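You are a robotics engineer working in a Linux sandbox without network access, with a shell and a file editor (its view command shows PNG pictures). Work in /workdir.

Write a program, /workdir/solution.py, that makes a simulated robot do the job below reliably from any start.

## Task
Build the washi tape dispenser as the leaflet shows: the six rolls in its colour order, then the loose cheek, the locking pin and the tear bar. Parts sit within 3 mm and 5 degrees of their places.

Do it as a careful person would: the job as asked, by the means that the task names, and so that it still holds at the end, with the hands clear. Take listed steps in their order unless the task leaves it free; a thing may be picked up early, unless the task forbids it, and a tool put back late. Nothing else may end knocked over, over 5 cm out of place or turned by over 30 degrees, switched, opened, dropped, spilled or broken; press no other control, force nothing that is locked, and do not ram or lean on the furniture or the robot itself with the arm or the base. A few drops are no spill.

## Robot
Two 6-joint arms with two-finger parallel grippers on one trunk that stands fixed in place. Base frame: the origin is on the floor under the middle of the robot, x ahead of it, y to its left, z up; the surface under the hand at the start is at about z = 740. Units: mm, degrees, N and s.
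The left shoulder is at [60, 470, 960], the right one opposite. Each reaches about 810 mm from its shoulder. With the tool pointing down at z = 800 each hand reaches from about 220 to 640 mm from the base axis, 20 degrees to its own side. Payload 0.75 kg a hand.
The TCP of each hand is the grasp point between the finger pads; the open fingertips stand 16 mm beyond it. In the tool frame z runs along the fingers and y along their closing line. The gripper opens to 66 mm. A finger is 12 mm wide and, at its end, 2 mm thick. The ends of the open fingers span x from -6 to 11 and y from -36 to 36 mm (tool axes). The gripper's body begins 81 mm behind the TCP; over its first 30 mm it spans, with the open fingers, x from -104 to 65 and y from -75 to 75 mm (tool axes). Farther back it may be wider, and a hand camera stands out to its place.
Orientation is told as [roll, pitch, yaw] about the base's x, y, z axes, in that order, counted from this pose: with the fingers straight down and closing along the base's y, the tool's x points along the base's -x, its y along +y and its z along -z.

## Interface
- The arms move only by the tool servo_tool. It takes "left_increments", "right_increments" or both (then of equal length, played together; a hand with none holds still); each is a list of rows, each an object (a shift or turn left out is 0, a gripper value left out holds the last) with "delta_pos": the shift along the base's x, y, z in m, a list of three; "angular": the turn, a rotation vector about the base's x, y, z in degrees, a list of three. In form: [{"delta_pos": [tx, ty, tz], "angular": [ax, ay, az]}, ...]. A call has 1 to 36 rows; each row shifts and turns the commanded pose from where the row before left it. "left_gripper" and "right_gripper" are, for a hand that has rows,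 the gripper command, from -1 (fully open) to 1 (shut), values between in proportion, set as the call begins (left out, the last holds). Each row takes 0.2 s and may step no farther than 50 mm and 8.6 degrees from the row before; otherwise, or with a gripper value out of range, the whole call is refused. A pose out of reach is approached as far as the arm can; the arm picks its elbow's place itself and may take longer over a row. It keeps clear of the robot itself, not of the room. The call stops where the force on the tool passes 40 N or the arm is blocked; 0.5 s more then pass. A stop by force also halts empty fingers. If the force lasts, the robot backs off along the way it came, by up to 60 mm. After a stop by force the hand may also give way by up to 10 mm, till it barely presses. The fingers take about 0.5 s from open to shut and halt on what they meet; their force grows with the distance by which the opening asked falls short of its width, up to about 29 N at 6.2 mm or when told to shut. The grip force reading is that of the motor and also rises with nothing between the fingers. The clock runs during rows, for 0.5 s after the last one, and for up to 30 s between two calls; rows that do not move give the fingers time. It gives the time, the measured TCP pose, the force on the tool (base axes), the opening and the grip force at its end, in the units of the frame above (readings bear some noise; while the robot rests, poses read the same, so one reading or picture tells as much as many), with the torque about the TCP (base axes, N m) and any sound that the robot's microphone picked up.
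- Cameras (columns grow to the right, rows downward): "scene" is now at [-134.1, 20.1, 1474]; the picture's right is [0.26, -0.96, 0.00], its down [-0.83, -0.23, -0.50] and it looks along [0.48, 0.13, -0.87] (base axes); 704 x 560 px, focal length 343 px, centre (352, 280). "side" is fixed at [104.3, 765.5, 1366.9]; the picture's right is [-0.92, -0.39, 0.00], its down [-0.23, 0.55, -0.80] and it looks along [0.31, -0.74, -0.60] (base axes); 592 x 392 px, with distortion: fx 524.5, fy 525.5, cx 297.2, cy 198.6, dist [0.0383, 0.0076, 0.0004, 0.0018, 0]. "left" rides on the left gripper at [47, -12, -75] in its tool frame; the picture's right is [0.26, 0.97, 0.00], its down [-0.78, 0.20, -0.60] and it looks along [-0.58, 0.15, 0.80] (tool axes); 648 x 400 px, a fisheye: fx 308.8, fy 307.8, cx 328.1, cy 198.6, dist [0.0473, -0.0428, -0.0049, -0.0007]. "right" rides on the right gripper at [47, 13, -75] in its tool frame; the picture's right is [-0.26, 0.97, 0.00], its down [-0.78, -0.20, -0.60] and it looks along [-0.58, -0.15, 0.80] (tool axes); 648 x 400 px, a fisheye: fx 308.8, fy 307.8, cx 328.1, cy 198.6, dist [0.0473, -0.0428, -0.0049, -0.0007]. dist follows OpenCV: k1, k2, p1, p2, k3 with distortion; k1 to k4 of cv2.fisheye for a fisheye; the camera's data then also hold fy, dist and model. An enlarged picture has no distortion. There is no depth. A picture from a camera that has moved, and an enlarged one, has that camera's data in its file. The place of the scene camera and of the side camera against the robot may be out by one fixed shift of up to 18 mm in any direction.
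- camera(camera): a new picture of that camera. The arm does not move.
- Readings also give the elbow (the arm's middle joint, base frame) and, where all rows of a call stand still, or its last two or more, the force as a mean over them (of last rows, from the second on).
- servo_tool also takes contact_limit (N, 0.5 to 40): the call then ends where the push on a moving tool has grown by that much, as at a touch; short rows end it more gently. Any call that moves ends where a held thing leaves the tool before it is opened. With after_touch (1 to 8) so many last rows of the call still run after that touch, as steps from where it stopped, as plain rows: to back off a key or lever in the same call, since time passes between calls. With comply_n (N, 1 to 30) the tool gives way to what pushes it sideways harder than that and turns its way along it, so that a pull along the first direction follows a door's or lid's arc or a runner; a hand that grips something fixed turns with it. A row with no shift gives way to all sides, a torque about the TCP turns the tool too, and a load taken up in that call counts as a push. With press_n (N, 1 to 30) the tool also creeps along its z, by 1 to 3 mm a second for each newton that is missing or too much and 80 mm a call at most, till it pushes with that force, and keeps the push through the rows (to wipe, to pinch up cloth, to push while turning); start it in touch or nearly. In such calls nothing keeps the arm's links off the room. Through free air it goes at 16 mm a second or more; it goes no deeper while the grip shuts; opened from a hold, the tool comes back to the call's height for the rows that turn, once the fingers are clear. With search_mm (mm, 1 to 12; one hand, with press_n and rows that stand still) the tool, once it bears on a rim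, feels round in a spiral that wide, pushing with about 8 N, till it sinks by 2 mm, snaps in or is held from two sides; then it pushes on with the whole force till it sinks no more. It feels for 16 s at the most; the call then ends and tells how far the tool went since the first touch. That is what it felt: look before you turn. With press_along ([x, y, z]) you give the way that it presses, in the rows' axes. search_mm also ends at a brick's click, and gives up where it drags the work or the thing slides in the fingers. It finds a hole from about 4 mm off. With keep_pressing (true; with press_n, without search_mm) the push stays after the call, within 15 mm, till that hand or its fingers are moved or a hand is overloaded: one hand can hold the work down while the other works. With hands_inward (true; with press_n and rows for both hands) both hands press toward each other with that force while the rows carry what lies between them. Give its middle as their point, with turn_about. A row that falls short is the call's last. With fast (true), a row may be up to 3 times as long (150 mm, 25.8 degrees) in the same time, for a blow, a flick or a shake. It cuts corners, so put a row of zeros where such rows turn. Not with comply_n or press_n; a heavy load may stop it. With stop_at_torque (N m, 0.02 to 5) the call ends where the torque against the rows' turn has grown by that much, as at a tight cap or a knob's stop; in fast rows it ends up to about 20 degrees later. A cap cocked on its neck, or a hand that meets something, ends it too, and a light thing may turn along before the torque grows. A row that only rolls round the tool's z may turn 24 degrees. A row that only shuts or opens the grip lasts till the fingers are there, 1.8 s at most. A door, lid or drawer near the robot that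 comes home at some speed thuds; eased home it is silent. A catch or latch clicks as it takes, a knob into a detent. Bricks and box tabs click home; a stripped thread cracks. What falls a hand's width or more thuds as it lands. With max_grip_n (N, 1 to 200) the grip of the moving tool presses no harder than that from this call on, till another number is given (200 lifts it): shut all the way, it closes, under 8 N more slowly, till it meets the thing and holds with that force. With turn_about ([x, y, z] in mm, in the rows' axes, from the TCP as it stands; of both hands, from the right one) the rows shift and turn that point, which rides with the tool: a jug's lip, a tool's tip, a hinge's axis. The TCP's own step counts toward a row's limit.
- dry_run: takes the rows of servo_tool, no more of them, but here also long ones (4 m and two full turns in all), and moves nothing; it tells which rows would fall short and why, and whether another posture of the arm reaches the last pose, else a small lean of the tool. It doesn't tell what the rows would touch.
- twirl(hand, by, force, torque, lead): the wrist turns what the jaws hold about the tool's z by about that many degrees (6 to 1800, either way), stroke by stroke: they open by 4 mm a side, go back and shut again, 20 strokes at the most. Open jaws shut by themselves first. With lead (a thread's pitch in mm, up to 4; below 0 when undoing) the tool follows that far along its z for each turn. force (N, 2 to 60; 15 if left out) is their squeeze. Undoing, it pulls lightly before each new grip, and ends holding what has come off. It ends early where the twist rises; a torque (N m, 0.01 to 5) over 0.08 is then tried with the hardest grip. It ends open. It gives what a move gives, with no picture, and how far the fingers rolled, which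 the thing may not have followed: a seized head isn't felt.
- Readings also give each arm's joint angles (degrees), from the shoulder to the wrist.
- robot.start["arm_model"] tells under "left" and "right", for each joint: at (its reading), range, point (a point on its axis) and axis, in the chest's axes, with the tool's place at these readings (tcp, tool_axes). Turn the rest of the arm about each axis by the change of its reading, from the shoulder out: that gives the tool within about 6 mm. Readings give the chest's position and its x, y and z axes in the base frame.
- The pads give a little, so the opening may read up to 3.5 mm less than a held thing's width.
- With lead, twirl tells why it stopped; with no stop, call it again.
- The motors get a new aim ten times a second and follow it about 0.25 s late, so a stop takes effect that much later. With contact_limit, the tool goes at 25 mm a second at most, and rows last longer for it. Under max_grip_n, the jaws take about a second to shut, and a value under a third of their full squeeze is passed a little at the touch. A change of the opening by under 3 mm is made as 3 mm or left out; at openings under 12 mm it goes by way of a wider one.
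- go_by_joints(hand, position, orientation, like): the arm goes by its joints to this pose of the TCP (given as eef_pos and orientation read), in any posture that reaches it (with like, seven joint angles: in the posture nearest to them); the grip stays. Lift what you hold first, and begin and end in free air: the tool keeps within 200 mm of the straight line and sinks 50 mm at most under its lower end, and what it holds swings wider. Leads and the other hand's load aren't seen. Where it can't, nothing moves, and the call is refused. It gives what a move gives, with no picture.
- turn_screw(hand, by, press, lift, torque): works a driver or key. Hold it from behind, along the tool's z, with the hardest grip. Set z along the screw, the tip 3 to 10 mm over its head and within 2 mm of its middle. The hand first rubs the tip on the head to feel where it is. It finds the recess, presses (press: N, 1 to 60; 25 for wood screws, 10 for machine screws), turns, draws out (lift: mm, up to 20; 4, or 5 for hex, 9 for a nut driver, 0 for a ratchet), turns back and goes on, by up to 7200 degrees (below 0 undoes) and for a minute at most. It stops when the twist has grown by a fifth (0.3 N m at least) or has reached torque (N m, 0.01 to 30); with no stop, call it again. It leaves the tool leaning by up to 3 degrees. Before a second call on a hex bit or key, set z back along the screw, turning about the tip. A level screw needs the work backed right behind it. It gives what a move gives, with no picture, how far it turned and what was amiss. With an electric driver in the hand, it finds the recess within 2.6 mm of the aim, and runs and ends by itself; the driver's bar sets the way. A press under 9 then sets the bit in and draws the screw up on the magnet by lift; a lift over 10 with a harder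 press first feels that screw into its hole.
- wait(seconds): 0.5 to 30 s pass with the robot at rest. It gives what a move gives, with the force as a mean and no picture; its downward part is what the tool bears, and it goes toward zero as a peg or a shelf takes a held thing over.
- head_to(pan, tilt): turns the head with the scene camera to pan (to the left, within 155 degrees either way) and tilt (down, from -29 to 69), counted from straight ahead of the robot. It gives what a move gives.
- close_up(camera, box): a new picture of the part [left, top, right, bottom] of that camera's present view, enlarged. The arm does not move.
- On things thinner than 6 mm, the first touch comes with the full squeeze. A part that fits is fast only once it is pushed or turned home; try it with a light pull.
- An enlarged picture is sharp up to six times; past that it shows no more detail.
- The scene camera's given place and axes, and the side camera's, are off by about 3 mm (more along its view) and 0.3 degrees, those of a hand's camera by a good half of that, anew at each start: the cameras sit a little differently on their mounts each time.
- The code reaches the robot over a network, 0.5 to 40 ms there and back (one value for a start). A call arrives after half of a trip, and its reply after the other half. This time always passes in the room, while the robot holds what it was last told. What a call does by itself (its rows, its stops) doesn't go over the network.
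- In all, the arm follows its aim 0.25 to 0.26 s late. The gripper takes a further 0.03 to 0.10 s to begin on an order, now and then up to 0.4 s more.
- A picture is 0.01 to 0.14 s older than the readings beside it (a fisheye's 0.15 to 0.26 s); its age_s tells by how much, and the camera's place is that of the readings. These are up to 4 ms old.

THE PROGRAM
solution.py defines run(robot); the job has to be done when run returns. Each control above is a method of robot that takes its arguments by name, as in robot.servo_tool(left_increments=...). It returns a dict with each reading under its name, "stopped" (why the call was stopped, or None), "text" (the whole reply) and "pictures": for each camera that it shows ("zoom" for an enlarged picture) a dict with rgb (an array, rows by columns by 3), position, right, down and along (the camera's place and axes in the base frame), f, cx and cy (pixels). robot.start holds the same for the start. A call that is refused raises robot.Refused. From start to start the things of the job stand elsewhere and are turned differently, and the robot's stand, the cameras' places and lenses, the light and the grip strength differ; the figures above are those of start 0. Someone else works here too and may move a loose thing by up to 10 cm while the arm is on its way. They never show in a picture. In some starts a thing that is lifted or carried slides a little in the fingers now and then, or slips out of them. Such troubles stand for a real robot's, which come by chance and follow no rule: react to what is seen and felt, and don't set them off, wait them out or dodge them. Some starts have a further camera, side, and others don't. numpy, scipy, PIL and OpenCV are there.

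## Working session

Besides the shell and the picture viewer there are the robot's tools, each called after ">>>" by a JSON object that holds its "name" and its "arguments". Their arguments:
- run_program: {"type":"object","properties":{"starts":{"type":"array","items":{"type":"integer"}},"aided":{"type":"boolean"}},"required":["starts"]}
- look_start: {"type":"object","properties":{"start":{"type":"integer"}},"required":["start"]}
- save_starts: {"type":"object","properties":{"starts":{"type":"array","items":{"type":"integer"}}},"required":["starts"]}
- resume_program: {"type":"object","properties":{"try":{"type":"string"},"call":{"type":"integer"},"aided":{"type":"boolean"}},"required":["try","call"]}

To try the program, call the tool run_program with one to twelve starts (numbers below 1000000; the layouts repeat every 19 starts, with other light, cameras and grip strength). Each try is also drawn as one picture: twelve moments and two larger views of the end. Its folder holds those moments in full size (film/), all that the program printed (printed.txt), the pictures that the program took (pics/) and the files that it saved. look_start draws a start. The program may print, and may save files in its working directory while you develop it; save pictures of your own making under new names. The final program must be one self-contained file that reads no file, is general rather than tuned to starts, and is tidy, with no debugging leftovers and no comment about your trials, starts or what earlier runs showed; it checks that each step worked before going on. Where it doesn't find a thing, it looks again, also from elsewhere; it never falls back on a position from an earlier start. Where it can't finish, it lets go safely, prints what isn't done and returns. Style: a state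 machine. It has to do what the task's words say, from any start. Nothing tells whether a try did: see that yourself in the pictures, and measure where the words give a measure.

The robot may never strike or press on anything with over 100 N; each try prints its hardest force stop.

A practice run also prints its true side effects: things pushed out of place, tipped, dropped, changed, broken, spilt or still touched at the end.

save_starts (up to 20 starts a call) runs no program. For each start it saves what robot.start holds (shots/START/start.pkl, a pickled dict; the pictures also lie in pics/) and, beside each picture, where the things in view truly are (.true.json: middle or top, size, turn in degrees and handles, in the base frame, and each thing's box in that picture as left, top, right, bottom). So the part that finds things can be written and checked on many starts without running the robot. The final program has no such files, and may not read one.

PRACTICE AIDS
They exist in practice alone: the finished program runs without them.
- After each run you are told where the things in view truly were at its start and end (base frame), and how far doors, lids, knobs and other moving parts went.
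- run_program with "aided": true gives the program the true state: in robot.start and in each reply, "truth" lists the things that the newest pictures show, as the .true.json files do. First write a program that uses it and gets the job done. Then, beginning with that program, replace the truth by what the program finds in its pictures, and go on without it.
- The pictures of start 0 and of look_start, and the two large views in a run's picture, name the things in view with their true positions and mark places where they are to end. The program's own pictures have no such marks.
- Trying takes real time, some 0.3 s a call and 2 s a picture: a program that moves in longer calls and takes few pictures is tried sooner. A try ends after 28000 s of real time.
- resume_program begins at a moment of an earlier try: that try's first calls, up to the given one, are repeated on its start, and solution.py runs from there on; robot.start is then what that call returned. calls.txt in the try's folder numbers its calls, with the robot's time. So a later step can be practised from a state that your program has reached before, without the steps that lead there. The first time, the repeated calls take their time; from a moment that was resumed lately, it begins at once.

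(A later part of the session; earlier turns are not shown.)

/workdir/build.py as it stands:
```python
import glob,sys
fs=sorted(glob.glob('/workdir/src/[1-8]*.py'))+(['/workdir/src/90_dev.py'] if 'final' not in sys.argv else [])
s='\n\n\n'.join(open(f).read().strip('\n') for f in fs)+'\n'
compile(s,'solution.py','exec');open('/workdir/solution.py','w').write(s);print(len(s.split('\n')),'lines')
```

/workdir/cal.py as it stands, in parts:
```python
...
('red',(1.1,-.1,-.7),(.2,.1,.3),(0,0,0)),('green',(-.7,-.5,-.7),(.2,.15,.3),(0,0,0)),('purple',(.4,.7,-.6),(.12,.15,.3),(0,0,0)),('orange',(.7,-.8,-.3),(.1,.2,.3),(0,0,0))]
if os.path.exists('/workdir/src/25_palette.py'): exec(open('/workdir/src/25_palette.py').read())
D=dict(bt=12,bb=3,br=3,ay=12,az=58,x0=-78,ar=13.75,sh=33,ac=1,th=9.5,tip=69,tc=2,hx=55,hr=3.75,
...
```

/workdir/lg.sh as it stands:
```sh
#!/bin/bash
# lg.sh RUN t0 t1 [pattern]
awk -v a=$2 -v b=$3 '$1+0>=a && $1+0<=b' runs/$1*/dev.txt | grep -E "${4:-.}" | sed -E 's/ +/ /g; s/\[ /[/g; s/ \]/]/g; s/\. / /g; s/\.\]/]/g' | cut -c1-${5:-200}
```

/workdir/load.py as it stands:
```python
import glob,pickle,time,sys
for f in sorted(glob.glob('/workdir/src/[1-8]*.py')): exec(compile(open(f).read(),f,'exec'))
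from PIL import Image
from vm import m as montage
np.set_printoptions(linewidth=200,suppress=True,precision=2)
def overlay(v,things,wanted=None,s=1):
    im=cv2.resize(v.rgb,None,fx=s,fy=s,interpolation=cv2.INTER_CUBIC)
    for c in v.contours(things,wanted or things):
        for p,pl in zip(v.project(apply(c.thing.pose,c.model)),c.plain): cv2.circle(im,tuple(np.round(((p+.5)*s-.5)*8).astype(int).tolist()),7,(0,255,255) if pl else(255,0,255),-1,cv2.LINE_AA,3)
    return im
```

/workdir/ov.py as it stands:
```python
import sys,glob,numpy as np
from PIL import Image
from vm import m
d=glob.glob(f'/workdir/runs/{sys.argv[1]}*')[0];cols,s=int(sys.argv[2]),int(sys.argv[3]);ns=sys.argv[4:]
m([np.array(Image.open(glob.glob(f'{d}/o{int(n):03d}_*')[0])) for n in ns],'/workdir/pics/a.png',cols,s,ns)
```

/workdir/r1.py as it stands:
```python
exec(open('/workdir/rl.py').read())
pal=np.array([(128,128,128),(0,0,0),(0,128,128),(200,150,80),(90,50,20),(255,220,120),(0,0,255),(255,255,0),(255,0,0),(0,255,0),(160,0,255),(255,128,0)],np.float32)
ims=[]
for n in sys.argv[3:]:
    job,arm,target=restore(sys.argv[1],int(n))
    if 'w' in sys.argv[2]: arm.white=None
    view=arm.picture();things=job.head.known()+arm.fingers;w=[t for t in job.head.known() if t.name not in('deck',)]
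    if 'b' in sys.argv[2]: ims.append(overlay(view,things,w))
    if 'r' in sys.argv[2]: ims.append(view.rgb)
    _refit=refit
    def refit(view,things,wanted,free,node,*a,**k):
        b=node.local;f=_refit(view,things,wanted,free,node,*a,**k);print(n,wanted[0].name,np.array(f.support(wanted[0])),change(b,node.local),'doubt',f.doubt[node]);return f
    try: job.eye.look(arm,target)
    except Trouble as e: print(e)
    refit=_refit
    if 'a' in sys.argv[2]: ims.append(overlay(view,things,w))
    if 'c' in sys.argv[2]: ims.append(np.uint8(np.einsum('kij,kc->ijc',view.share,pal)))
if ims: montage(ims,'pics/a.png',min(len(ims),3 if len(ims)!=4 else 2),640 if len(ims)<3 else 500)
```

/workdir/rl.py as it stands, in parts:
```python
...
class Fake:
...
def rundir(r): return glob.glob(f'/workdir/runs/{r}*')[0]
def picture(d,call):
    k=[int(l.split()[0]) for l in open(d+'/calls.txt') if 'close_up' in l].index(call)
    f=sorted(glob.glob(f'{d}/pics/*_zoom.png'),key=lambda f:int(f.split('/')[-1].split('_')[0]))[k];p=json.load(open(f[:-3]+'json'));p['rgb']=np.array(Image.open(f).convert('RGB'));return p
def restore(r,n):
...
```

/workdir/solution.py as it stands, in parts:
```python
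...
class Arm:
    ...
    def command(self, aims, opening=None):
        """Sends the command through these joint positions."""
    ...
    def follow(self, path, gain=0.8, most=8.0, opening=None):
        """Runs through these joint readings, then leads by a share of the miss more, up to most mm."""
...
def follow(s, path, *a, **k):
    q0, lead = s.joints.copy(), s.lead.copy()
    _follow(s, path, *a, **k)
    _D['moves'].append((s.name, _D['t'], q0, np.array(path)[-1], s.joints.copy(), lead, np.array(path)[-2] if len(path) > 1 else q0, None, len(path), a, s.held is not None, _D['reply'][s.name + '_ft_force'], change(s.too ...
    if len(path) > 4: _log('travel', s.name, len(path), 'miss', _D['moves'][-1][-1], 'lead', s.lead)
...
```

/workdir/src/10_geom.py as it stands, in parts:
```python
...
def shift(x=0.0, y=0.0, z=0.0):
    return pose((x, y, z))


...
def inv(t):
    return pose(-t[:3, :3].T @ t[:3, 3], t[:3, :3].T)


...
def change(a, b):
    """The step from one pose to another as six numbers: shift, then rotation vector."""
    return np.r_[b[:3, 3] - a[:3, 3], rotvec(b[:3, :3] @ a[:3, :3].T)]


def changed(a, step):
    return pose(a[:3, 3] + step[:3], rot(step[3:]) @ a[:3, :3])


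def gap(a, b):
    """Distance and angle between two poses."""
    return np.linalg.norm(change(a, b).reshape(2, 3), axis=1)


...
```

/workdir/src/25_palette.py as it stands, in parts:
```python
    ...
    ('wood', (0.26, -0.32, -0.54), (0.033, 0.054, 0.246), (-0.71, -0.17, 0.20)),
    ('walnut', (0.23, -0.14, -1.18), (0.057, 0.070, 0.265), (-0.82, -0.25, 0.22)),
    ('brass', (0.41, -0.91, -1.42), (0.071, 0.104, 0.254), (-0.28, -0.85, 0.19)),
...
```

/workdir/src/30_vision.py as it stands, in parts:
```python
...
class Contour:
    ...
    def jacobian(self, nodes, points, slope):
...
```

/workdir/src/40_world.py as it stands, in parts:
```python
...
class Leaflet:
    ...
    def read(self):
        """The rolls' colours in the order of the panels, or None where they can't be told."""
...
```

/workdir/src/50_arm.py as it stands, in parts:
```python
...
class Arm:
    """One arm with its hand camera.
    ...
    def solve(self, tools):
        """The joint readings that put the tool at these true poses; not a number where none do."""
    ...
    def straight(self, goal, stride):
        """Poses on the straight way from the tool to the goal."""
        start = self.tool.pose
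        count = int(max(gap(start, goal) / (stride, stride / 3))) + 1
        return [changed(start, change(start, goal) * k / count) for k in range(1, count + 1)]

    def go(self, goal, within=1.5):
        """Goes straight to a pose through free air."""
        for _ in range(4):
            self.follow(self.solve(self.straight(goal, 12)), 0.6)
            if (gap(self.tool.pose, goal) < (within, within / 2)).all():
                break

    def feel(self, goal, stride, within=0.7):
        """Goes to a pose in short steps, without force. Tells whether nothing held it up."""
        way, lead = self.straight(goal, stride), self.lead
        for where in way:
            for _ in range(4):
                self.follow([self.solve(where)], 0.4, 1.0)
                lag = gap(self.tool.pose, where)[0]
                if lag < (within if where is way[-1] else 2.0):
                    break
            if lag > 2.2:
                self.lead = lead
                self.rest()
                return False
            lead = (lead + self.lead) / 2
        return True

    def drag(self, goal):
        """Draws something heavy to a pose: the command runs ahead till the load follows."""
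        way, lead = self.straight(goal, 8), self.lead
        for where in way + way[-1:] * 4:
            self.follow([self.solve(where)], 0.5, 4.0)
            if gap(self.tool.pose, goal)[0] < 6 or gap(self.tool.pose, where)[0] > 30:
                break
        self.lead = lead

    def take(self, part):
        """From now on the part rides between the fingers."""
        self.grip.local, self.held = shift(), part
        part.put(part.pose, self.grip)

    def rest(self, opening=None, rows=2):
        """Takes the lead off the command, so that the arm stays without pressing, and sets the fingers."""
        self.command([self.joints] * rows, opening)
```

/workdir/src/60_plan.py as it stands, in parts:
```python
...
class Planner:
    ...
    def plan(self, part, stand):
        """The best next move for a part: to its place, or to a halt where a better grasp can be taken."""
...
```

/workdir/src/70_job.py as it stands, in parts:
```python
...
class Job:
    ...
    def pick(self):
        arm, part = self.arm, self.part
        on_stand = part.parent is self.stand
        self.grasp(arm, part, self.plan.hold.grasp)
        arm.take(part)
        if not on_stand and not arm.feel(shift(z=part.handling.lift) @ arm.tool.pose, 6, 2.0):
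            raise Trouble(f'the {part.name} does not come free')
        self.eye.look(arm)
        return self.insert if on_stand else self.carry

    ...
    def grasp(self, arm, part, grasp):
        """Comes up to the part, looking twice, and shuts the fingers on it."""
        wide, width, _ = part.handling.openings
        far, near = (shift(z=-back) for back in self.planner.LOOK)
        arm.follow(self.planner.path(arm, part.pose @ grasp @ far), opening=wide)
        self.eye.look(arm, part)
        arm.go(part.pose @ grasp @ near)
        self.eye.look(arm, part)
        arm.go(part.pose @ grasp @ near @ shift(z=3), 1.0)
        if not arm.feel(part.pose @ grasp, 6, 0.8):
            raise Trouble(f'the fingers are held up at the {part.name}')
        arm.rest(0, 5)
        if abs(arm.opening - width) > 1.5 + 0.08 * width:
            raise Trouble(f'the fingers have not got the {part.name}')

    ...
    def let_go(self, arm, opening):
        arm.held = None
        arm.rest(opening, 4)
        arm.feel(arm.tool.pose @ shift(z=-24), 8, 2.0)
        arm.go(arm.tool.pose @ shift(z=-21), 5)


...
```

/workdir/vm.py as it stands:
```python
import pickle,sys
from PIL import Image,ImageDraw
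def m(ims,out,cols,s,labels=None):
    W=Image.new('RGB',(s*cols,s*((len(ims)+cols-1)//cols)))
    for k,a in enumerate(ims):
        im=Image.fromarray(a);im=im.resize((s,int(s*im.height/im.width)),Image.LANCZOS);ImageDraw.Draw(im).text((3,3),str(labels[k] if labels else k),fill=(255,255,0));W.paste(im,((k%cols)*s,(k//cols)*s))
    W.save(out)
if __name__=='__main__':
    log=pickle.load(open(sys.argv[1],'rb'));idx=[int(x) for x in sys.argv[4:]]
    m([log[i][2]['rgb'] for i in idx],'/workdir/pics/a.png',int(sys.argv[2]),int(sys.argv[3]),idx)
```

```bash
cd /workdir && cat > mv.py <<'EOF'
import sys,glob,pickle,numpy as np
np.set_printoptions(linewidth=220,suppress=True,precision=2)
M=pickle.load(open(glob.glob(f'/workdir/runs/{sys.argv[1]}*')[0]+'/moves.pkl','rb'))
for name,t,q0,goal,q,lead,prev,_,n,a,held,F,miss in M:
    if float(sys.argv[2])<=t<=float(sys.argv[3]): print('%.0f'%t,n,'step',goal-q0,'qmiss',q-goal,'miss',miss[:3].round(1),'lead',lead[:3].round(1),'F',np.round(F).astype(int))
EOF
python3 mv.py 017 212 230; echo;python3 mv.py 017 660 671; python3 ov.py 017 3 500 17 73 74
```

```text
212 37 step [ -33.74   47.98  -19.49    7.33  -21.03 -143.33] qmiss [-0.4  -0.66  0.94  0.75 -0.7  -0.78] miss [-1.9  0.7  0.8] lead [  0.6  -0.8 -13.6] F [-2  3  1]
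216 4 step [ 1.2   4.87  1.35  0.77 -3.99  0.56] qmiss [-0.01 -0.43  0.82  0.15 -0.23 -0.1 ] miss [-2.7  2.4 -0. ] lead [  2.2  -1.4 -14.3] F [0 0 3]
217 1 step [ 0.01  0.41 -0.78 -0.15  0.17  0.08] qmiss [-0.08  0.04 -0.15  0.07  0.09 -0.16] miss [ 0.3 -0.6  0.3] lead [  3.8  -2.8 -14.3] F [-4  2  1]
218 1 step [ 0.25  0.6  -0.42 -0.09  0.26  0.29] qmiss [ 0.08 -0.2   0.17 -0.38 -0.2  -0.06] miss [-0.4 -0.4  0.6] lead [  3.6  -2.5 -14.5] F [-3  3  1]
220 1 step [-0.08  0.2  -0.17  0.38  0.19  0.06] qmiss [-0.05 -0.05  0.05 -0.02 -0.14 -0.17] miss [-0.  -0.5  0.1] lead [  3.9  -2.2 -14.8] F [-4  3  0]
221 1 step [ 0.09  0.57  0.3   0.09 -0.84 -0.03] qmiss [ 0.1  -0.04  0.23 -0.01  0.07  0.03] miss [-1.   1.6 -0.5] lead [  3.9  -1.9 -14.9] F [1 0 1]
222 1 step [-0.01  0.61  0.05  0.11 -0.91 -0.07] qmiss [ 0.02  0.08  0.14  0.29 -0.03  0.05] miss [-0.3  1.4 -1. ] lead [  4.3  -2.5 -14.7] F [1 0 3]
223 1 step [ 0.07  0.51  0.12 -0.19 -0.81 -0.09] qmiss [ 0.07 -0.01  0.06 -0.12  0.13  0.11] miss [-0.6  0.7 -0.1] lead [  4.4  -3.1 -14.3] F [ 1 -1  2]
224 1 step [ 0.01  0.61  0.19  0.23 -0.96 -0.15] qmiss [-0.03  0.02 -0.08  0.1   0.16 -0.2 ] miss [0.  0.1 0.2] lead [  4.7  -3.4 -14.2] F [2 0 2]
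225 1 step [ 0.12  0.6   0.31  0.01 -0.99  0.15] qmiss [-0.05 -0.06  0.04  0.07  0.3   0.15] miss [-0.9  0.6  0.4] lead [  4.7  -3.4 -14.3] F [ 1 -1  2]
226 1 step [ 0.05  0.06 -0.04 -0.07 -0.31 -0.15] qmiss [ 0.    0.02 -0.21 -0.14  0.02  0.05] miss [ 0.8 -1.1  0.5] lead [  5.   -3.7 -14.5] F [-3  2  2]
228 1 step [-0.   -0.02  0.21  0.14 -0.03 -0.05] qmiss [-0.01  0.02  0.5   0.16 -0.18 -0.14] miss [-2.2  2.  -1.8] lead [  4.7  -3.2 -14.7] F [ 3 -2 -1]
229 1 step [ 0.01 -0.02 -0.49 -0.16  0.17  0.13] qmiss [-0.07  0.   -0.38 -0.12  0.13  0.08] miss [ 1.3 -2.   1.2] lead [  5.4  -3.8 -14.2] F [-2  1 -1]

660 1 step [-0.04  0.64 -0.09  0.27 -0.41 -0.3 ] qmiss [ 0.04  0.09 -0.37 -0.19  0.34  0.22] miss [ 0.1 -0.8  0.9] lead [  2.2  -4.2 -15. ] F [-2  6  0]
661 1 step [-0.02  0.42  0.44  0.25 -0.91 -0.34] qmiss [ 0.02 -0.03  0.4   0.17 -0.37  0.13] miss [ 0.2  1.1 -1.5] lead [  2.2  -3.9 -15.3] F [ 0 -1  1]
663 1 step [-0.    0.55 -0.35 -0.1  -0.19 -0.25] qmiss [ 0.   -0.03 -0.12  0.11 -0.14 -0.3 ] miss [ 0.6 -1.2  0.9] lead [  2.1  -4.4 -14.7] F [-1  3  1]
664 1 step [ 0.02  0.56  0.16 -0.04 -0.4   0.18] qmiss [-0.01 -0.19  0.42 -0.06 -0.09  0.18] miss [-0.8  1.6 -0.4] lead [  1.8  -3.9 -15.1] F [1 0 2]
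665 1 step [ 0.03  0.72 -0.39  0.14 -0.45 -0.3 ] qmiss [ 0.09  0.09 -0.2  -0.08 -0.05  0.08] miss [ 0.8 -0.9  0.2] lead [  2.1  -4.6 -15. ] F [-2  4  1]
666 1 step [-0.07  0.46  0.21  0.15 -0.48 -0.2 ] qmiss [ 0.02 -0.02  0.4   0.17 -0.14 -0.29] miss [ 0.   2.  -1.6] lead [  1.8  -4.2 -15. ] F [0 2 2]
667 1 step [-0.02  0.02 -0.4  -0.16  0.14  0.28] qmiss [ 0.03 -0.02 -0.24  0.03  0.18  0.2 ] miss [ 0.7 -0.8  1.3] lead [  1.8  -5.  -14.4] F [ 0  0 -1]
668 1 step [-0.03  0.02  0.25 -0.02 -0.19 -0.21] qmiss [ 0.01  0.    0.26  0.03 -0.21  0.11] miss [-0.2  0.9 -1.2] lead [  1.5  -4.7 -14.9] F [ 2 -3  0]
670 1 step [-0.01 -0.   -0.26 -0.03  0.2  -0.11] qmiss [-0.   -0.02 -0.34 -0.06  0.12 -0.07] miss [ 0.4 -1.7  1.7] lead [  1.6  -5.  -14.5] F [-1  4 -1]
```

View /workdir/pics/a.png

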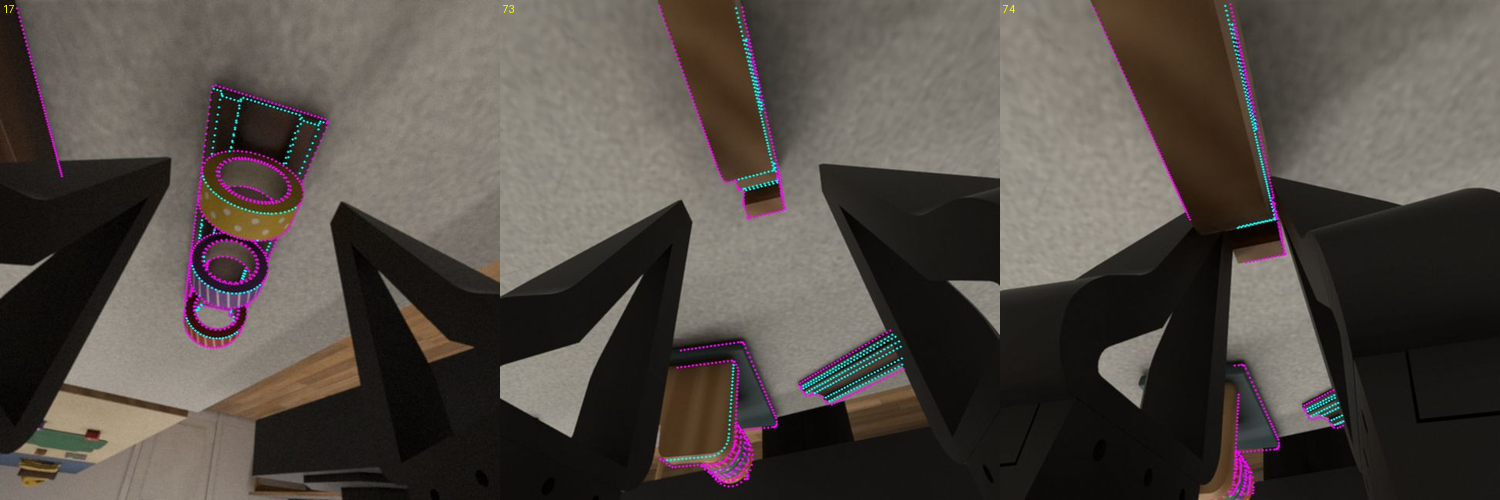

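```bash
cd /workdir && cat > mv3.py <<'EOF'
import sys,glob,pickle,numpy as np
np.set_printoptions(linewidth=220,suppress=True,precision=2)
rows=[]
for r in sys.argv[1:]:
  for d in glob.glob(f'/workdir/runs/{r}*'):
    M=pickle.load(open(d+'/moves.pkl','rb'))
    for a,b in zip(M,M[1:]):
        if a[0]==b[0] and a[8]==1 and b[8]==1 and abs(a[4]-b[2]).max()<.05: rows.append((a,b))
for arm in('left','right'):
  for j in(0,1,2,3,4,5):
    X=[];Y=[]
    for a,b in rows:
        if a[0]!=arm: continue
        s1,s2=(a[3]-a[2])[j],(b[3]-b[2])[j]
        if min(abs(s1),abs(s2))>.15 and s1*s2<0:
            # over-shoot on both; ignores lead change
            Y.append(((a[4]-a[3])[j]*np.sign(s1)+(b[4]-b[3])[j]*np.sign(s2))/2);X.append(b[3])
    X,Y=np.array(X),np.array(Y)
    if len(Y): print(arm,j,len(Y),'over %.2f sd %.2f'%(Y.mean(),Y.std()))
    if j==2:
        key=np.round((X[:,1]+X[:,2])/5)*5
        for k in np.unique(key): print('    ',k,(key==k).sum(),Y[key==k].mean().round(2),X[key==k].mean(0).round())
EOF
python3 mv3.py 016 017; python3 r1.py 017 rbc 74
```

```text
left 1 12 over -0.02 sd 0.09
left 2 59 over 0.25 sd 0.16
     105.0 1 0.29 [-64.  52.  55.   8.  69. -48.]
     110.0 4 0.07 [-64.  52.  57.   8.  67. -48.]
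     115.0 10 0.26 [-67.  46.  69.   9.  63. -53.]
     120.0 21 0.25 [-72.  39.  82.  10.  57. -60.]
     125.0 4 0.23 [-74.  38.  85.  11.  55. -61.]
     130.0 4 0.21 [ -37.   29.  103.    8.   58. -148.]
     135.0 8 0.32 [ -36.   30.  105.    9.   55. -147.]
     140.0 3 0.23 [ -31.   26.  114.   10.   49. -145.]
     145.0 4 0.28 [ -24.   21.  123.   11.   45. -139.]
left 3 18 over 0.11 sd 0.08
left 4 32 over 0.14 sd 0.19
left 5 18 over 0.15 sd 0.14
right 0 3 over 0.07 sd 0.08
right 1 6 over 0.01 sd 0.13
right 2 65 over 0.23 sd 0.19
     105.0 6 0.38 [54. 52. 54. -1. 76. 72.]
     110.0 18 0.18 [ 37.  50.  60.  -2.  71. -88.]
     115.0 12 0.31 [ 48.  45.  70.  -2.  67. -26.]
     120.0 18 0.22 [ 72.  40.  80. -14.  61.  15.]
     135.0 6 0.17 [ 56.  24. 112. -13.  52. -49.]
     140.0 4 0.14 [ 53.  23. 115.  -8.  46. -11.]
     145.0 1 0.26 [ 49.  24. 120. -17.  42. 127.]
right 3 26 over 0.14 sd 0.12
right 4 58 over 0.22 sd 0.17
right 5 22 over 0.11 sd 0.15
74 cheek [  0.68 665.01] [ 2.92 -2.72 -2.95  2.6   0.87  1.24] doubt [0.38 0.12 0.39 0.08 0.54 0.17]
```

View /workdir/pics/a.png

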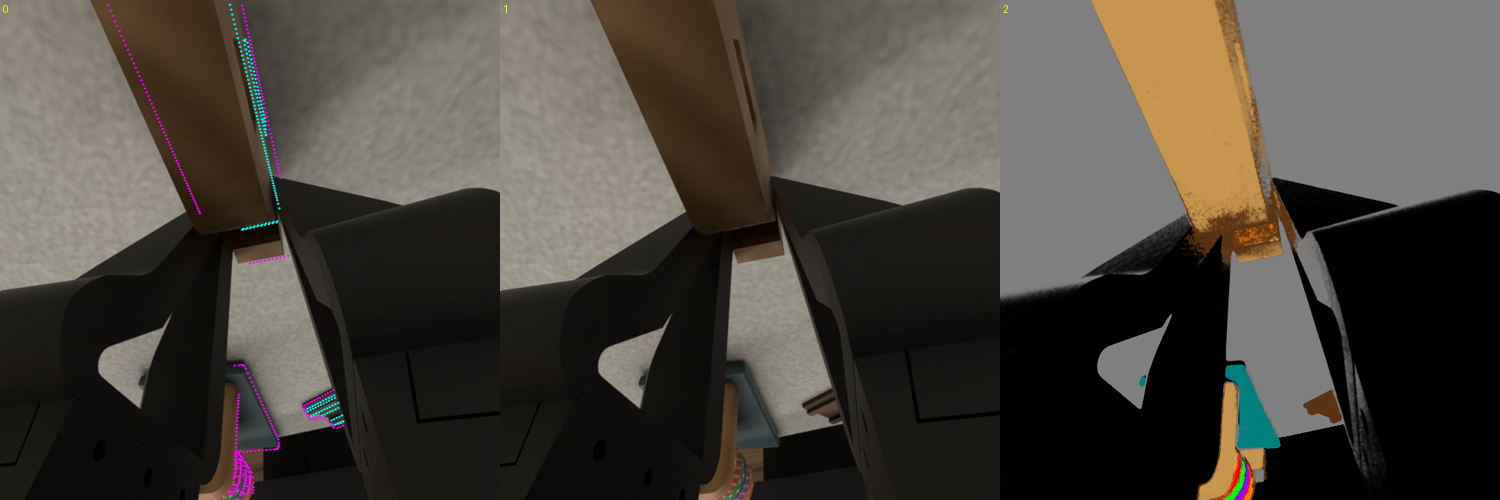

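```bash
cd /workdir && grep look runs/017*/dev.txt | grep -v "| stand" | grep -v " w 6\| w 5" | sed -E 's/ +/ /g' | cut -c1-120; cat > r2.py <<'EOF'
exec(open('/workdir/rl.py').read())
job,arm,target=restore('017',74);view=arm.picture()
for u,v in((205,100),(215,30),(225,30),(232,30),(238,100),(246,100),(256,100),(262,170),(266,170),(280,100),(330,100),(250,205)):
    u,v=int(u*1.28),int(v*1.28);print(u,v,view.tone[v-1:v+2,u-1:u+2].mean((0,1)),view.rgb[v,u])
EOF
python3 r2.py; cat > mv3.py <<'EOF'
exec(open('/workdir/rl.py').read())
A=Arm(Fake(0),'left'),Arm(Fake(0),'right')
for j in range(6):
  X=[];Y=[]
  for r in sys.argv[1:]:
   for d in glob.glob(f'/workdir/runs/{r}*'):
    M=pickle.load(open(d+'/moves.pkl','rb'))
    def y(m):
        a=A[m[0]=='right'];s=(m[3]-m[2]);return (m[3]-m[4])+np.linalg.solve(a.jacobian(m[3]),m[5]),s
    ok=lambda a,b:a[0]==b[0] and a[8]==1 and b[8]==1 and abs(a[4]-b[2]).max()<.05
    for a,b,c in zip(M,M[1:],M[2:]):
        if ok(a,b) and ok(b,c):
            (ya,sa),(yb,sb),(yc,sc)=y(a),y(b),y(c)
            if abs(sa[j])>.15 and abs(sc[j])>.15: X.append((np.sign(sa[j])*np.sign(sc[j]),np.sign(sc[j])*np.sign(sb[j])));Y.append((yc-ya)[j]*np.sign(sc[j])/2)
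  X,Y=np.array(X),np.array(Y)
  print(j,*['%s n%d %.2f sd %.2f |'%(k,m.sum(),Y[m].mean(),Y[m].std()) for k in((1,1),(1,-1),(-1,1),(-1,-1)) for m in[(X==k).all(1)] if m.sum()>2])
EOF
python3 mv3.py 016 017
```

```text
 116.9 look 8 c72 | blue roll 0.92/788 [ 0.2 -0.1 -0.6 0.1 0.3 -0.3] w 42.5
 289.2 look 22 c198 | yellow roll 0.87/890 [-0.3 -2.3 -0.5 0.4 0.5 -0.4] w 42.2
 406.6 look 32 c284 | red roll 0.82/815 [ 0.8 0.3 -1. -0. -0.4 -0.4] w 41.6
 536.6 look 43 c380 | green roll 0.80/779 [-0.2 -2.8 -0.6 0.4 0.9 0.3] w 42.4
 645.5 look 53 c460 | purple roll 0.82/814 [ 0.1 -2.7 -0.6 0.7 -0.5 0.2] w 42.1
 776.2 look 66 c557 | orange roll 0.88/878 [ 0.6 -1.2 -1.2 0.4 -0.3 0.2] w 42.1
 866.6 look 74 c617 | cheek 0.68/665 [ 2.9 -2.7 -3. 2.6 0.9 1.2] w 15.5
 922.2 look 79 c650 | cheek 0.78/495 [-0.5 -2.1 0. 1.4 -0.2 0.7] w 15.5
262 128 [ 0.26 -0.34 -1.01] [62 45 27]
275 38 [ 0.3  -0.37 -1.02] [63 43 25]
288 38 [ 0.19 -0.18 -0.66] [83 66 50]
296 38 [ 0.17 -0.17 -0.62] [85 69 52]
304 128 [ 0.26 -0.35 -0.97] [65 46 28]
314 128 [ 0.17 -0.17 -0.55] [92 73 56]
327 128 [ 0.17 -0.15 -0.65] [87 70 56]
335 217 [ 0.14 -0.12 -0.68] [77 63 52]
340 217 [ 0.14 -0.13 -0.62] [80 66 53]
358 128 [ 0.02 -0.01 -0.66] [68 64 59]
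422 128 [ 0.01 -0.01 -0.33] [97 92 85]
320 262 [ 0.25 -0.28 -1.15] [51 37 23]
0 (1, 1) n148 0.01 sd 0.08 | (1, -1) n4 0.04 sd 0.05 | (-1, 1) n4 0.01 sd 0.03 |
1 (1, 1) n196 0.02 sd 0.09 | (1, -1) n11 0.05 sd 0.06 | (-1, 1) n12 0.08 sd 0.11 | (-1, -1) n15 0.11 sd 0.11 |
2 (1, 1) n109 -0.00 sd 0.19 | (1, -1) n82 0.05 sd 0.15 | (-1, 1) n28 -0.06 sd 0.19 | (-1, -1) n27 0.02 sd 0.20 |
3 (1, 1) n25 -0.01 sd 0.11 | (1, -1) n25 0.10 sd 0.12 | (-1, 1) n14 -0.06 sd 0.07 | (-1, -1) n12 0.08 sd 0.10 |
4 (1, 1) n163 -0.02 sd 0.17 | (1, -1) n51 0.06 sd 0.15 | (-1, 1) n30 -0.09 sd 0.17 | (-1, -1) n38 0.03 sd 0.12 |
5 (1, 1) n172 0.00 sd 0.13 | (1, -1) n19 0.09 sd 0.14 | (-1, 1) n19 -0.00 sd 0.14 | (-1, -1) n21 0.13 sd 0.11 |
```

```bash
cd /workdir && cat > exp.py <<'EOF'
def run(robot):
    import pickle
    np.set_printoptions(linewidth=200, suppress=True, precision=2)
    a=Arm(robot,'right');rng=np.random.default_rng(0);g=np.array([40,15,108,-10,55,-49.])
    for _ in range(2): a.follow(np.linspace(a.joints,g,12))
    P=a.PLAY+(0,.47*np.sin(np.radians(15)),0,0,0,0);log={}
    for name,pre,pat in(('A',[1],[1,1]),('B',[1,1,1],[1,1]),('C',[1],[.5,1,1]),('D',[],[1,1]),('E',[.4,.8,1],[.3,.6,.9,1,1]),('F',[1],[.9,.97,1]),('G',[],[1,1,1,1,1,1,1])):
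        Y=[];W=[];last=np.zeros(6);S=[]
        for k in range(24):
            q=a.joints;w=np.where(rng.random(6)<.5+(g-q)/1.5,1,-1);s=w*rng.uniform(.2,.6,6)
            a.command([q+(last+(w-last)*p)*P for p in pre]+[q+s*p+w*P for p in pat]);last=w
            Y.append(q+s-a.joints);W.append(w);S.append(s)
        Y,W=np.array(Y),np.array(W);log[name]=Y,W,np.array(S)
        c=np.array([np.polyfit(W[:,j],Y[:,j],1) for j in range(6)]);R=Y-W*c[:,0]-c[:,1]
        print(name,'dplay',c[:,0],'sd',R.std(0),(R@a.jacobian(g).T).std(0))
    pickle.dump(log,open('log.pkl','wb'))
EOF
cat src/[1-6]*.py exp.py > solution.py
```

```text
(no output)
```

>>> {"name": "run_program", "arguments": {"starts": [0]}}

```text
start 0: the program ran to its end; ended at 260 s after 170 calls; force stops 0; side effects: none; picture: runs/018_start0/film.png
truly, at the start (base frame, mm): dispenser stand middle [383.0, -12.0, 782.0], turned 162.0 degrees; washi roll middle [288.0, -195.0, 767.0], turned -67.0 degrees; washi roll middle [380.0, 260.0, 767.0], turned -74.0 degrees; washi roll middle [350.0, 366.0, 767.0], turned -74.0 degrees; washi roll middle [309.0, -246.0, 767.0], turned -67.0 degrees; washi roll middle [365.0, 313.0, 767.0], turned -74.0 degrees; washi roll middle [267.0, -144.0, 767.0], turned -67.0 degrees; loose cheek middle [549.0, -203.0, 776.0], turned -105.0 degrees; locking pin middle [532.0, 168.0, 790.0], turned -76.0 degrees; tear bar middle [507.0, 263.0, 776.0], turned -76.0 degrees; roll rest middle [288.0, -195.0, 745.0], turned -67.0 degrees; roll rest middle [365.0, 313.0, 745.0], turned -74.0 degrees; parts block middle [513.0, 241.0, 753.0], turned -76.0 degrees; leaflet middle [729.0, 47.0, 873.0], turned -83.0 degrees
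truly, at the end (base frame, mm): dispenser stand middle [383.0, -12.0, 782.0], turned 162.0 degrees; washi roll middle [288.0, -195.0, 767.0], turned -67.0 degrees; washi roll middle [380.0, 260.0, 767.0], turned -74.0 degrees; washi roll middle [350.0, 366.0, 767.0], turned -74.0 degrees; washi roll middle [309.0, -246.0, 767.0], turned -67.0 degrees; washi roll middle [365.0, 313.0, 767.0], turned -74.0 degrees; washi roll middle [267.0, -144.0, 767.0], turned -67.0 degrees; loose cheek middle [549.0, -203.0, 776.0], turned -105.0 degrees; locking pin middle [532.0, 168.0, 790.0], turned -76.0 degrees; tear bar middle [507.0, 263.0, 776.0], turned -76.0 degrees; roll rest middle [288.0, -195.0, 745.0], turned -67.0 degrees; roll rest middle [365.0, 313.0, 745.0], turned -74.0 degrees; parts block middle [513.0, 241.0, 753.0], turned -76.0 degrees; leaflet middle [729.0, 47.0, 873.0], turned -83.0 degrees
A dplay [ 0.01  0.01 -0.07 -0.04 -0.03 -0.  ] sd [0.11 0.13 0.17 0.15 0.19 0.18] [0.65 0.48 0.63 0.12 0.15 0.13]
B dplay [-0.    0.01 -0.01 -0.08 -0.03 -0.01] sd [0.08 0.11 0.15 0.17 0.14 0.2 ] [0.5  0.5  0.68 0.11 0.15 0.12]
C dplay [-0.01  0.01 -0.1  -0.03 -0.05 -0.02] sd [0.08 0.09 0.13 0.11 0.16 0.16] [0.55 0.62 0.5  0.12 0.13 0.15]
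D dplay [ 0.03  0.07 -0.02 -0.07 -0.05 -0.06] sd [0.13 0.12 0.16 0.12 0.15 0.16] [0.78 0.53 0.71 0.11 0.11 0.13]
E dplay [ 0.   -0.   -0.11 -0.02 -0.08  0.03] sd [0.12 0.1  0.19 0.17 0.21 0.18] [0.68 0.71 0.67 0.16 0.16 0.12]
F dplay [-0.    0.01 -0.05 -0.04 -0.04  0.01] sd [0.08 0.11 0.19 0.15 0.19 0.2 ] [0.51 0.59 0.62 0.12 0.11 0.14]
G dplay [-0.01  0.   -0.06 -0.08 -0.07 -0.02] sd [0.08 0.15 0.15 0.11 0.17 0.13] [0.62 0.45 0.68 0.11 0.14 0.12]
```

```bash
cd /workdir && python3 mv.py 017 52 70 | cut -d' ' -f1,2 --complement | sed -E 's/.*qmiss/qmiss/'; echo; python3 mv.py 017 468 492 | sed -E 's/step.*qmiss[^m]*//' ; ./lg.sh 017 462 492
```

```text
qmiss [ 0.02  0.03 -0.22 -0.13  0.21  0.16] miss [0.4 0.1 0.8] lead [  2.6   4.3 -13.3] F [-3 -6  1]
qmiss [ 0.04  0.04  0.2   0.04 -0.1   0.2 ] miss [-0.9 -0.3 -1.4] lead [  2.4   4.2 -13.7] F [2 2 2]
qmiss [ 0.05  0.08 -0.12  0.11  0.07  0.19] miss [-0.6  0.6 -0.2] lead [  2.8   4.3 -13.1] F [ 3  4 -2]
qmiss [ 0.04 -0.28  0.89  0.06 -0.75  0.15] miss [-1.2 -0.6 -1.7] lead [  3.    4.1 -13. ] F [ 5  6 -2]
qmiss [ 0.02  0.21 -0.5   0.05  0.57  0.13] miss [-0.3  0.2  0.4] lead [  3.5   4.4 -12.3] F [-6 -8  0]
qmiss [-0.36  0.2  -0.38 -0.19 -0.32 -0.39] miss [ 4.8 -0.4 -0.1] lead [  3.6   4.3 -12.5] F [12 12 -1]
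qmiss [-0.57  0.05 -0.12 -0.48 -0.26 -0.19] miss [ 6.5 -2.9  0.1] lead [  1.2   4.5 -12.5] F [13 11 -2]
qmiss [-0.52 -0.15  0.25 -0.7  -0.28  0.22] miss [ 5.9 -4.1  0.2] lead [ -2.1   5.9 -12.5] F [13  9  0]
qmiss [-0.72  0.36 -0.75 -0.41  0.39 -0.09] miss [ 7.7 -3.1  0.2] lead [ -5.    7.9 -12.6] F [14  6  0]
qmiss [-0.31  0.13 -0.32 -0.42  0.33  0.35] miss [ 3.7 -2.1  0.4] lead [ -8.7   9.4 -12.7] F [12  5  1]
qmiss [-0.23 -0.1   0.15  0.1  -0.1   0.13] miss [ 1.4 -1.1  0.2] lead [-10.6  10.5 -12.9] F [14  6  0]
qmiss [-0.07  0.02 -0.15 -0.    0.1  -0.15] miss [0.8 0.1 0.5] lead [-11.3  11.  -13. ] F [12  5  0]
qmiss [ 0.13 -0.1   0.07 -0.   -0.02 -0.23] miss [-1.1  0.6  0.5] lead [-11.6  11.  -13.3] F [12  6 -1]
qmiss [ 0.1   0.01 -0.18  0.    0.1  -0.14] miss [-0.4  1.1  0.7] lead [-11.1  10.7 -13.6] F [11  7 -4]

468 1 miss [ 0.2 -0.7 -0.6] lead [  2.6  -4.4 -14.7] F [-4  6  0]
469 1 miss [ 0.5 -1.1 -0.2] lead [  2.5  -4.2 -14.5] F [-2  6  1]
470 1 miss [-0.1 -0.7 -0.2] lead [  2.3  -3.7 -14.4] F [-3  6  0]
472 1 miss [0.1 0.2 0.7] lead [  2.4  -3.5 -14.3] F [-4  8  0]
473 1 miss [ 0.8  0.2 -0. ] lead [  2.3  -3.5 -14.6] F [-4  7  0]
474 1 miss [ 0.1  0.8 -0.2] lead [  2.   -3.6 -14.6] F [-3  7  0]
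475 1 miss [-0.1 -0.5 -0.6] lead [  2.   -3.9 -14.5] F [-4  7  1]
476 1 miss [-0.9  1.  -1.4] lead [  2.1  -3.7 -14.3] F [ 4 -7 -1]
477 1 miss [-0.6  0.8 -0.7] lead [  2.4  -4.1 -13.7] F [-3  6 -1]
479 1 miss [-0.1 -0.   1.5] lead [  2.6  -4.4 -13.5] F [-3  6  1]
480 1 miss [-0.2 -0.3  1.2] lead [  2.7  -4.4 -14.1] F [-4  8  0]
481 1 miss [-0.3  0.9 -0.8] lead [  2.7  -4.3 -14.5] F [-3  5  3]
482 1 miss [ 0.7 -1.   2.2] lead [  2.8  -4.7 -14.2] F [-3  7 -3]
484 1 miss [ 0.1  0.2 -0.5] lead [  2.5  -4.3 -15.1] F [ 2 -5  0]
487 1 miss [-0.9  1.8 -4.5] lead [  2.5  -4.4 -14.9] F [ 3 -5 -3]
488 1 miss [-0.6  0.2 -2.7] lead [  2.7  -4.7 -14. ] F [ 4 -8 -2]
489 1 miss [-0.7  0.3 -3. ] lead [  2.9  -4.8 -13. ] F [ 3 -7 -2]
490 1 miss [ 1.7 -2.3  3.2] lead [  3.1  -4.9 -12. ] F [ 2 -3 -3]
 477.3 feel True 15 [-0.6 0.8 -0.7 -0.1 -0.2 0] F [-2.8, 5.9, -0.7]
 477.3 look 38 c342 | red roll 0.90/518 [-0.1 -0 -0.2 0 -0.2 0.2] | stand 0.96/1461 [0.9 -0.5 -0.2 -0.1 -0.2 -0] at [-10.8 6.7 55] w 41.5
 483.6 feel True 5 [0.1 0.2 -0.5 -0 0.1 -0.1] F [2.5, -4.9, 0.2]
 483.6 look 39 c348 | red roll 0.84/487 [0.1 -0.1 -0.3 -0.1 -0.2 -0.1] | stand 0.95/1417 [-0.4 0.2 0.2 -0.1 -0.2 -0.1] at [-19.8 6.8 55.1] w 41.5
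 483.6 == release red roll call 348
 491.1 feel False 5 [4.7 -3.3 -11.9 -0.2 -0.3 -0.1] F [-3.0, 4.5, -0.1]
```

```bash
cd /workdir && cat > r3.py <<'EOF'
exec(open('/workdir/rl.py').read())
L=pickle.load(open(rundir(sys.argv[1])+'/looks.pkl','rb'));last=None
for l in L:
    for k,(loc,par) in enumerate(l['things']):
        if par=='grip' and np.abs(l['grip']-np.eye(4)).max()>0:
            T=l['grip']@loc;print(l['n'],l['arm'][0],k,T[:3,3].round(1),'axis',T[:3,0].round(3),l['opening']) if k!=last or 'all' in sys.argv else 0;last=k
EOF
python3 r3.py 017; python3 r3.py 016 all; python3 mv.py 017 484 491
```

```text
9 r 1 [ 3.9 -1.   4.8] axis [-0.99  0.   -0.17] 42.5
23 l 2 [-5.6 -0.7  5.8] axis [ 0.98 -0.   -0.17] 42.2
33 l 3 [ 0.3 -0.9  4. ] axis [ 0.99 -0.01 -0.17] 41.6
44 r 4 [-4.2 -0.9  5.9] axis [ 0.98  0.   -0.19] 42.4
54 l 5 [-2.2 -0.8  5.8] axis [ 0.99  0.01 -0.17] 42.1
67 r 6 [-0.5 -1.1  4.2] axis [ 0.98  0.   -0.17] 42.1
9 r 1 [ 4.  -1.2  4.3] axis [-0.98  0.01 -0.17] 42.4
10 r 1 [ 4.  -1.7  4.8] axis [-0.98  0.01 -0.17] 42.4
11 r 1 [ 4.3 -1.4  4.5] axis [-0.99  0.01 -0.17] 42.4
12 r 1 [ 4.4 -1.4  3.8] axis [-0.98  0.   -0.18] 42.2
13 r 1 [ 4.1 -1.4  4.4] axis [-0.98  0.   -0.17] 42.2
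14 r 1 [ 4.2 -1.7  4.5] axis [-0.98  0.   -0.18] 42.2
15 r 1 [ 3.9 -1.6  4.4] axis [-0.98  0.   -0.18] 42.2
487 1 step [-0.11 -0.9   0.17 -0.04  0.74 -0.  ] qmiss [-0.03  0.51 -0.14  0.04  0.39  0.02] miss [-0.9  1.8 -4.5] lead [  2.5  -4.4 -14.9] F [ 3 -5 -3]
488 1 step [ 0.02 -0.52  0.16 -0.02 -0.42 -0.03] qmiss [-0.02  0.34 -0.14 -0.1   0.07  0.01] miss [-0.6  0.2 -2.7] lead [  2.7  -4.7 -14. ] F [ 4 -8 -2]
489 1 step [ 0.02 -0.34  0.15  0.11 -0.09 -0.01] qmiss [-0.02  0.27  0.04 -0.09 -0.13  0.05] miss [-0.7  0.3 -3. ] lead [  2.9  -4.8 -13. ] F [ 3 -7 -2]
490 1 step [ 0.02 -0.27 -0.04  0.09  0.13 -0.05] qmiss [-0.01  0.25 -1.09  0.13  0.62  0.03] miss [ 1.7 -2.3  3.2] lead [  3.1  -4.9 -12. ] F [ 2 -3 -3]
```

```bash
cd /workdir && python3 - <<'EOF'
s=open('src/50_arm.py').read()
a=s.index('    def feel(');b=s.index('    def drag(')
s=s[:a]+'''    def feel(self, goal, stride, within=0.9):
        """Goes to a pose in short steps, with a few newtons at most. Tells whether nothing held it up."""
        way = self.straight(goal, stride)
        for where in way:
            lags, lead = [], self.lead
            while len(lags) < 4 and min(lags, default=np.inf) > (within if where is way[-1] else 2.2):
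                self.follow([self.solve(where)], 0.3, 1.0)
                lags.append(gap(self.tool.pose, where)[0])
            if min(lags) > 2.2:
                self.lead = lead
                self.rest()
                return False
        return True

'''+s[b:]
a=s.index('    def take(');b=s.index('    def rest(')
s=s[:a]+'''    def take(self, part, grasp):
        """From now on the part rides between the fingers, which have centred it and set it square."""
        off = change(shift(), inv(self.tool.pose) @ part.pose @ grasp)
        self.grip.local, self.held = changed(shift(), off * (1, 0, 1, 0, 1, 0)), part
        part.parent, part.local = self.grip, inv(grasp)

'''+s[b:]
open('src/50_arm.py','w').write(s)
s=open('src/70_job.py').read()
s=s.replace("arm.take(part)","arm.take(part, self.plan.hold.grasp)")
s=s.replace('''        arm.feel(arm.tool.pose @ shift(z=-24), 8, 2.0)
        arm.go(arm.tool.pose @ shift(z=-21), 5)
''','''        start = arm.tool.pose
        arm.feel(start @ shift(z=-21), 7, 2.2)
        arm.go(start @ shift(z=-45), 5)
''')
s=s.replace("6, 2.0):","6, 2.2):").replace("part.pose @ grasp @ near @ shift(z=3), 1.0)","part.pose @ grasp @ near @ shift(z=3))").replace("arm.feel(part.pose @ grasp, 6, 0.8)","arm.feel(part.pose @ grasp, 6)")
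open('src/70_job.py','w').write(s)
s=open('src/25_palette.py').read()
s=s.replace("    ('walnut',","    ('wood', (0.165, -0.16, -0.55), (0.033, 0.040, 0.180), (-0.60, 0.00, 0.00)),\n    ('walnut',")
open('src/25_palette.py','w').write(s)
EOF
python3 r1.py 017 a 73 74 79; cat p1.py world.py s2.py
```

```text
73 cheek [  0.95 713.4 ] [ 0.4   0.95 -0.08  0.08  0.23  0.07] doubt [1.29 1.37 0.36 0.15 0.31 0.75]
74 cheek [  0.96 639.76] [ 0.66 -2.99  0.06  0.03  0.38  1.09] doubt [0.26 0.09 0.29 0.06 0.42 0.14]
79 cheek [  0.96 614.5 ] [-0.35 -1.49 -0.08 -0.08  0.04  0.81] doubt [0.24 0.11 0.3  0.06 0.43 0.16]
from world import *
ims=[]
for st in (map(int,sys.argv[1:]) if sys.argv[1:] else range(19)):
    T=world(st);r=FR(st);arms=[Arm(r,'left'),Arm(r,'right')];P=Planner(arms,lambda:list(T.values()),lambda p:p[...,0]>250);S=T['stand'];t0=time.time()
    if st in(5,9): T['leaflet'].put(shift(640,0,740)@turn(z=-90))
    w=P.handy_spot(S);d=''
    im=np.full((450,400,3),255,np.uint8)
    def draw(t,c):
        for p in apply(t.pose,t.cloud): cv2.circle(im,(int(225-p[1]/2.2),int(450-p[0]/2.2)),1,c,-1)
    for t in T.values(): draw(t,(0,0,0))
    if w is not None:
        pl=P.transfer(S,S.pose,[Stage(S.pose),Stage(w)],P.table);d=(gap(S.pose,w)[0].round(),pl.hold and pl.hold.arm.name,round(pl.cost,1));S.put(w);draw(S,(0,0,255))
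    out=f'{st:2d} {S.local[0,3]:4.0f} {S.local[1,3]:4.0f} {yaw_of(S.pose):5.0f} |'
    for n in ORDER+['cheek','pin','bar']:
        p=T[n];out+=' '
        for leg in range(3):
            pl=P.plan(p,S)
            if not pl.hold: out+='INF';break
            out+=pl.hold.arm.name[0]+('T' if pl.anchor is P.table else '')+'%.1f'%pl.cost
            e=pl.anchor.pose@pl.route[-1].where
            if gap(e,S.pose@p.place)[0]<2.5: break
            if pl.anchor is S: p.put(S.pose@AXLE@shift(pl.route[-1].where[0,3],0,-1.7),S)
            else: p.put(shift(z=2)@e);draw(p,(255,0,0))
        p.put(S.pose@p.place,S)
    print(out,*d,'%.0fs'%(time.time()-t0),flush=True);ims.append(im)
montage([cv2.copyMakeBorder(i[:400],0,0,0,0,0) for i in ims],'pics/a.png',5,330)
from load import *
from lay import layout
import os,json
class FR:
    def __init__(s,st): s.start=pickle.load(open(f'/workdir/shots/{st}/start.pkl','rb'))
ORDER=['blue','yellow','red','green','purple','orange']
def world(st):
    L=layout(st);get=lambda n:[t for t in L if t['name']==n]
    T={}
    def add(o,t,z,dy=0):
        w=shift(*t['centre'][:2],z)@turn(z=t['yaw']+dy);o.put(w);o.put(pose(np.r_[(np.array(t['centre'])-o.centre)[:2],0])@w);T[o.name]=o;return o
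    add(Part('stand',stand_kind(),STAND),get('dispenser stand')[0],740)
    add(Thing('leaflet',leaflet_kind()),(get('leaflet') or [json.load(open('/workdir/leaflets.json')).get(str(st),dict(centre=[900,0,873],yaw=-90))])[0],740)
    add(Part('cheek',cheek_kind(),CHEEK,CHEEK_PLACE,CHEEK_ROUTE),get('loose cheek')[0],784)
    add(Part('pin',pin_kind(),PIN,PIN_PLACE,PIN_ROUTE),get('locking pin')[0],744)
    b=add(Part('bar',bar_kind(),BAR,BAR_PLACE,BAR_ROUTE),get('tear bar')[0],760)
    k=Thing('block',block_kind());k.put(b.pose@shift(22.5,0,-20));T['block']=k
    R=sorted(get('washi roll'),key=lambda t:-t['centre'][1])
    for c,t in zip(['red','purple','yellow','orange','blue','green'],R):
        i=ORDER.index(c);o=add(Part(c,roll_kind(c),ROLL,ROLL_PLACES[i],roll_route(ROLL_PLACES[i][0,3])),t,767)
        if c in('purple','blue'): k=Thing('rest'+c,rest_kind());k.put(o.pose@shift(z=-27));T[k.name]=k
    k=Thing('deck',deck_kind());k.put(shift(30,0,820));T['deck']=k
    return T
import sys
args=sys.argv[1:];sys.argv=sys.argv[:1]
exec(open('s1.py').read().split('ims=[]')[0])
ims=[]
for st in map(int,args):
    R=Fake(pickle.load(open(f'runs/011_start{st}/log.pkl','rb')))
    T=[Thing(c,roll_kind(c)) for c in COLOURS]+[Thing('stand',stand_kind()),Thing('pin',pin_kind()),Thing('bar',bar_kind())]
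    b=Thing('block',block_kind());H=Head(R,T+[b]);H.aim(0,52)
    for t in T:
        ok=H.find(t)
        if t.name in('orange','stand'): H.level()
        if not ok: print('miss',t.name)
    tr=[t for t in layout(st) if t['name']=='tear bar'][0]
    tr['centre'][1]-=20;tr['centre'][2]=753;v=H.view_of(np.array(tr['centre']),130)
    g=H.guesses(b,v,np.array(tr['centre']),b.kind.lies,110)
    b.put(g[0]);s=H.settle(b,v);print(st,tr['size'],tr['yaw'],s,b.centre-tr['centre'],[H.settle(t,v) for t in T[-2:] if t.local is not None])
    ims.append(overlay(v,H.known()))
montage(ims,'pics/a.png',3,560)
```

```bash
cd /workdir && python3 build.py
```

```text
1707 lines
```

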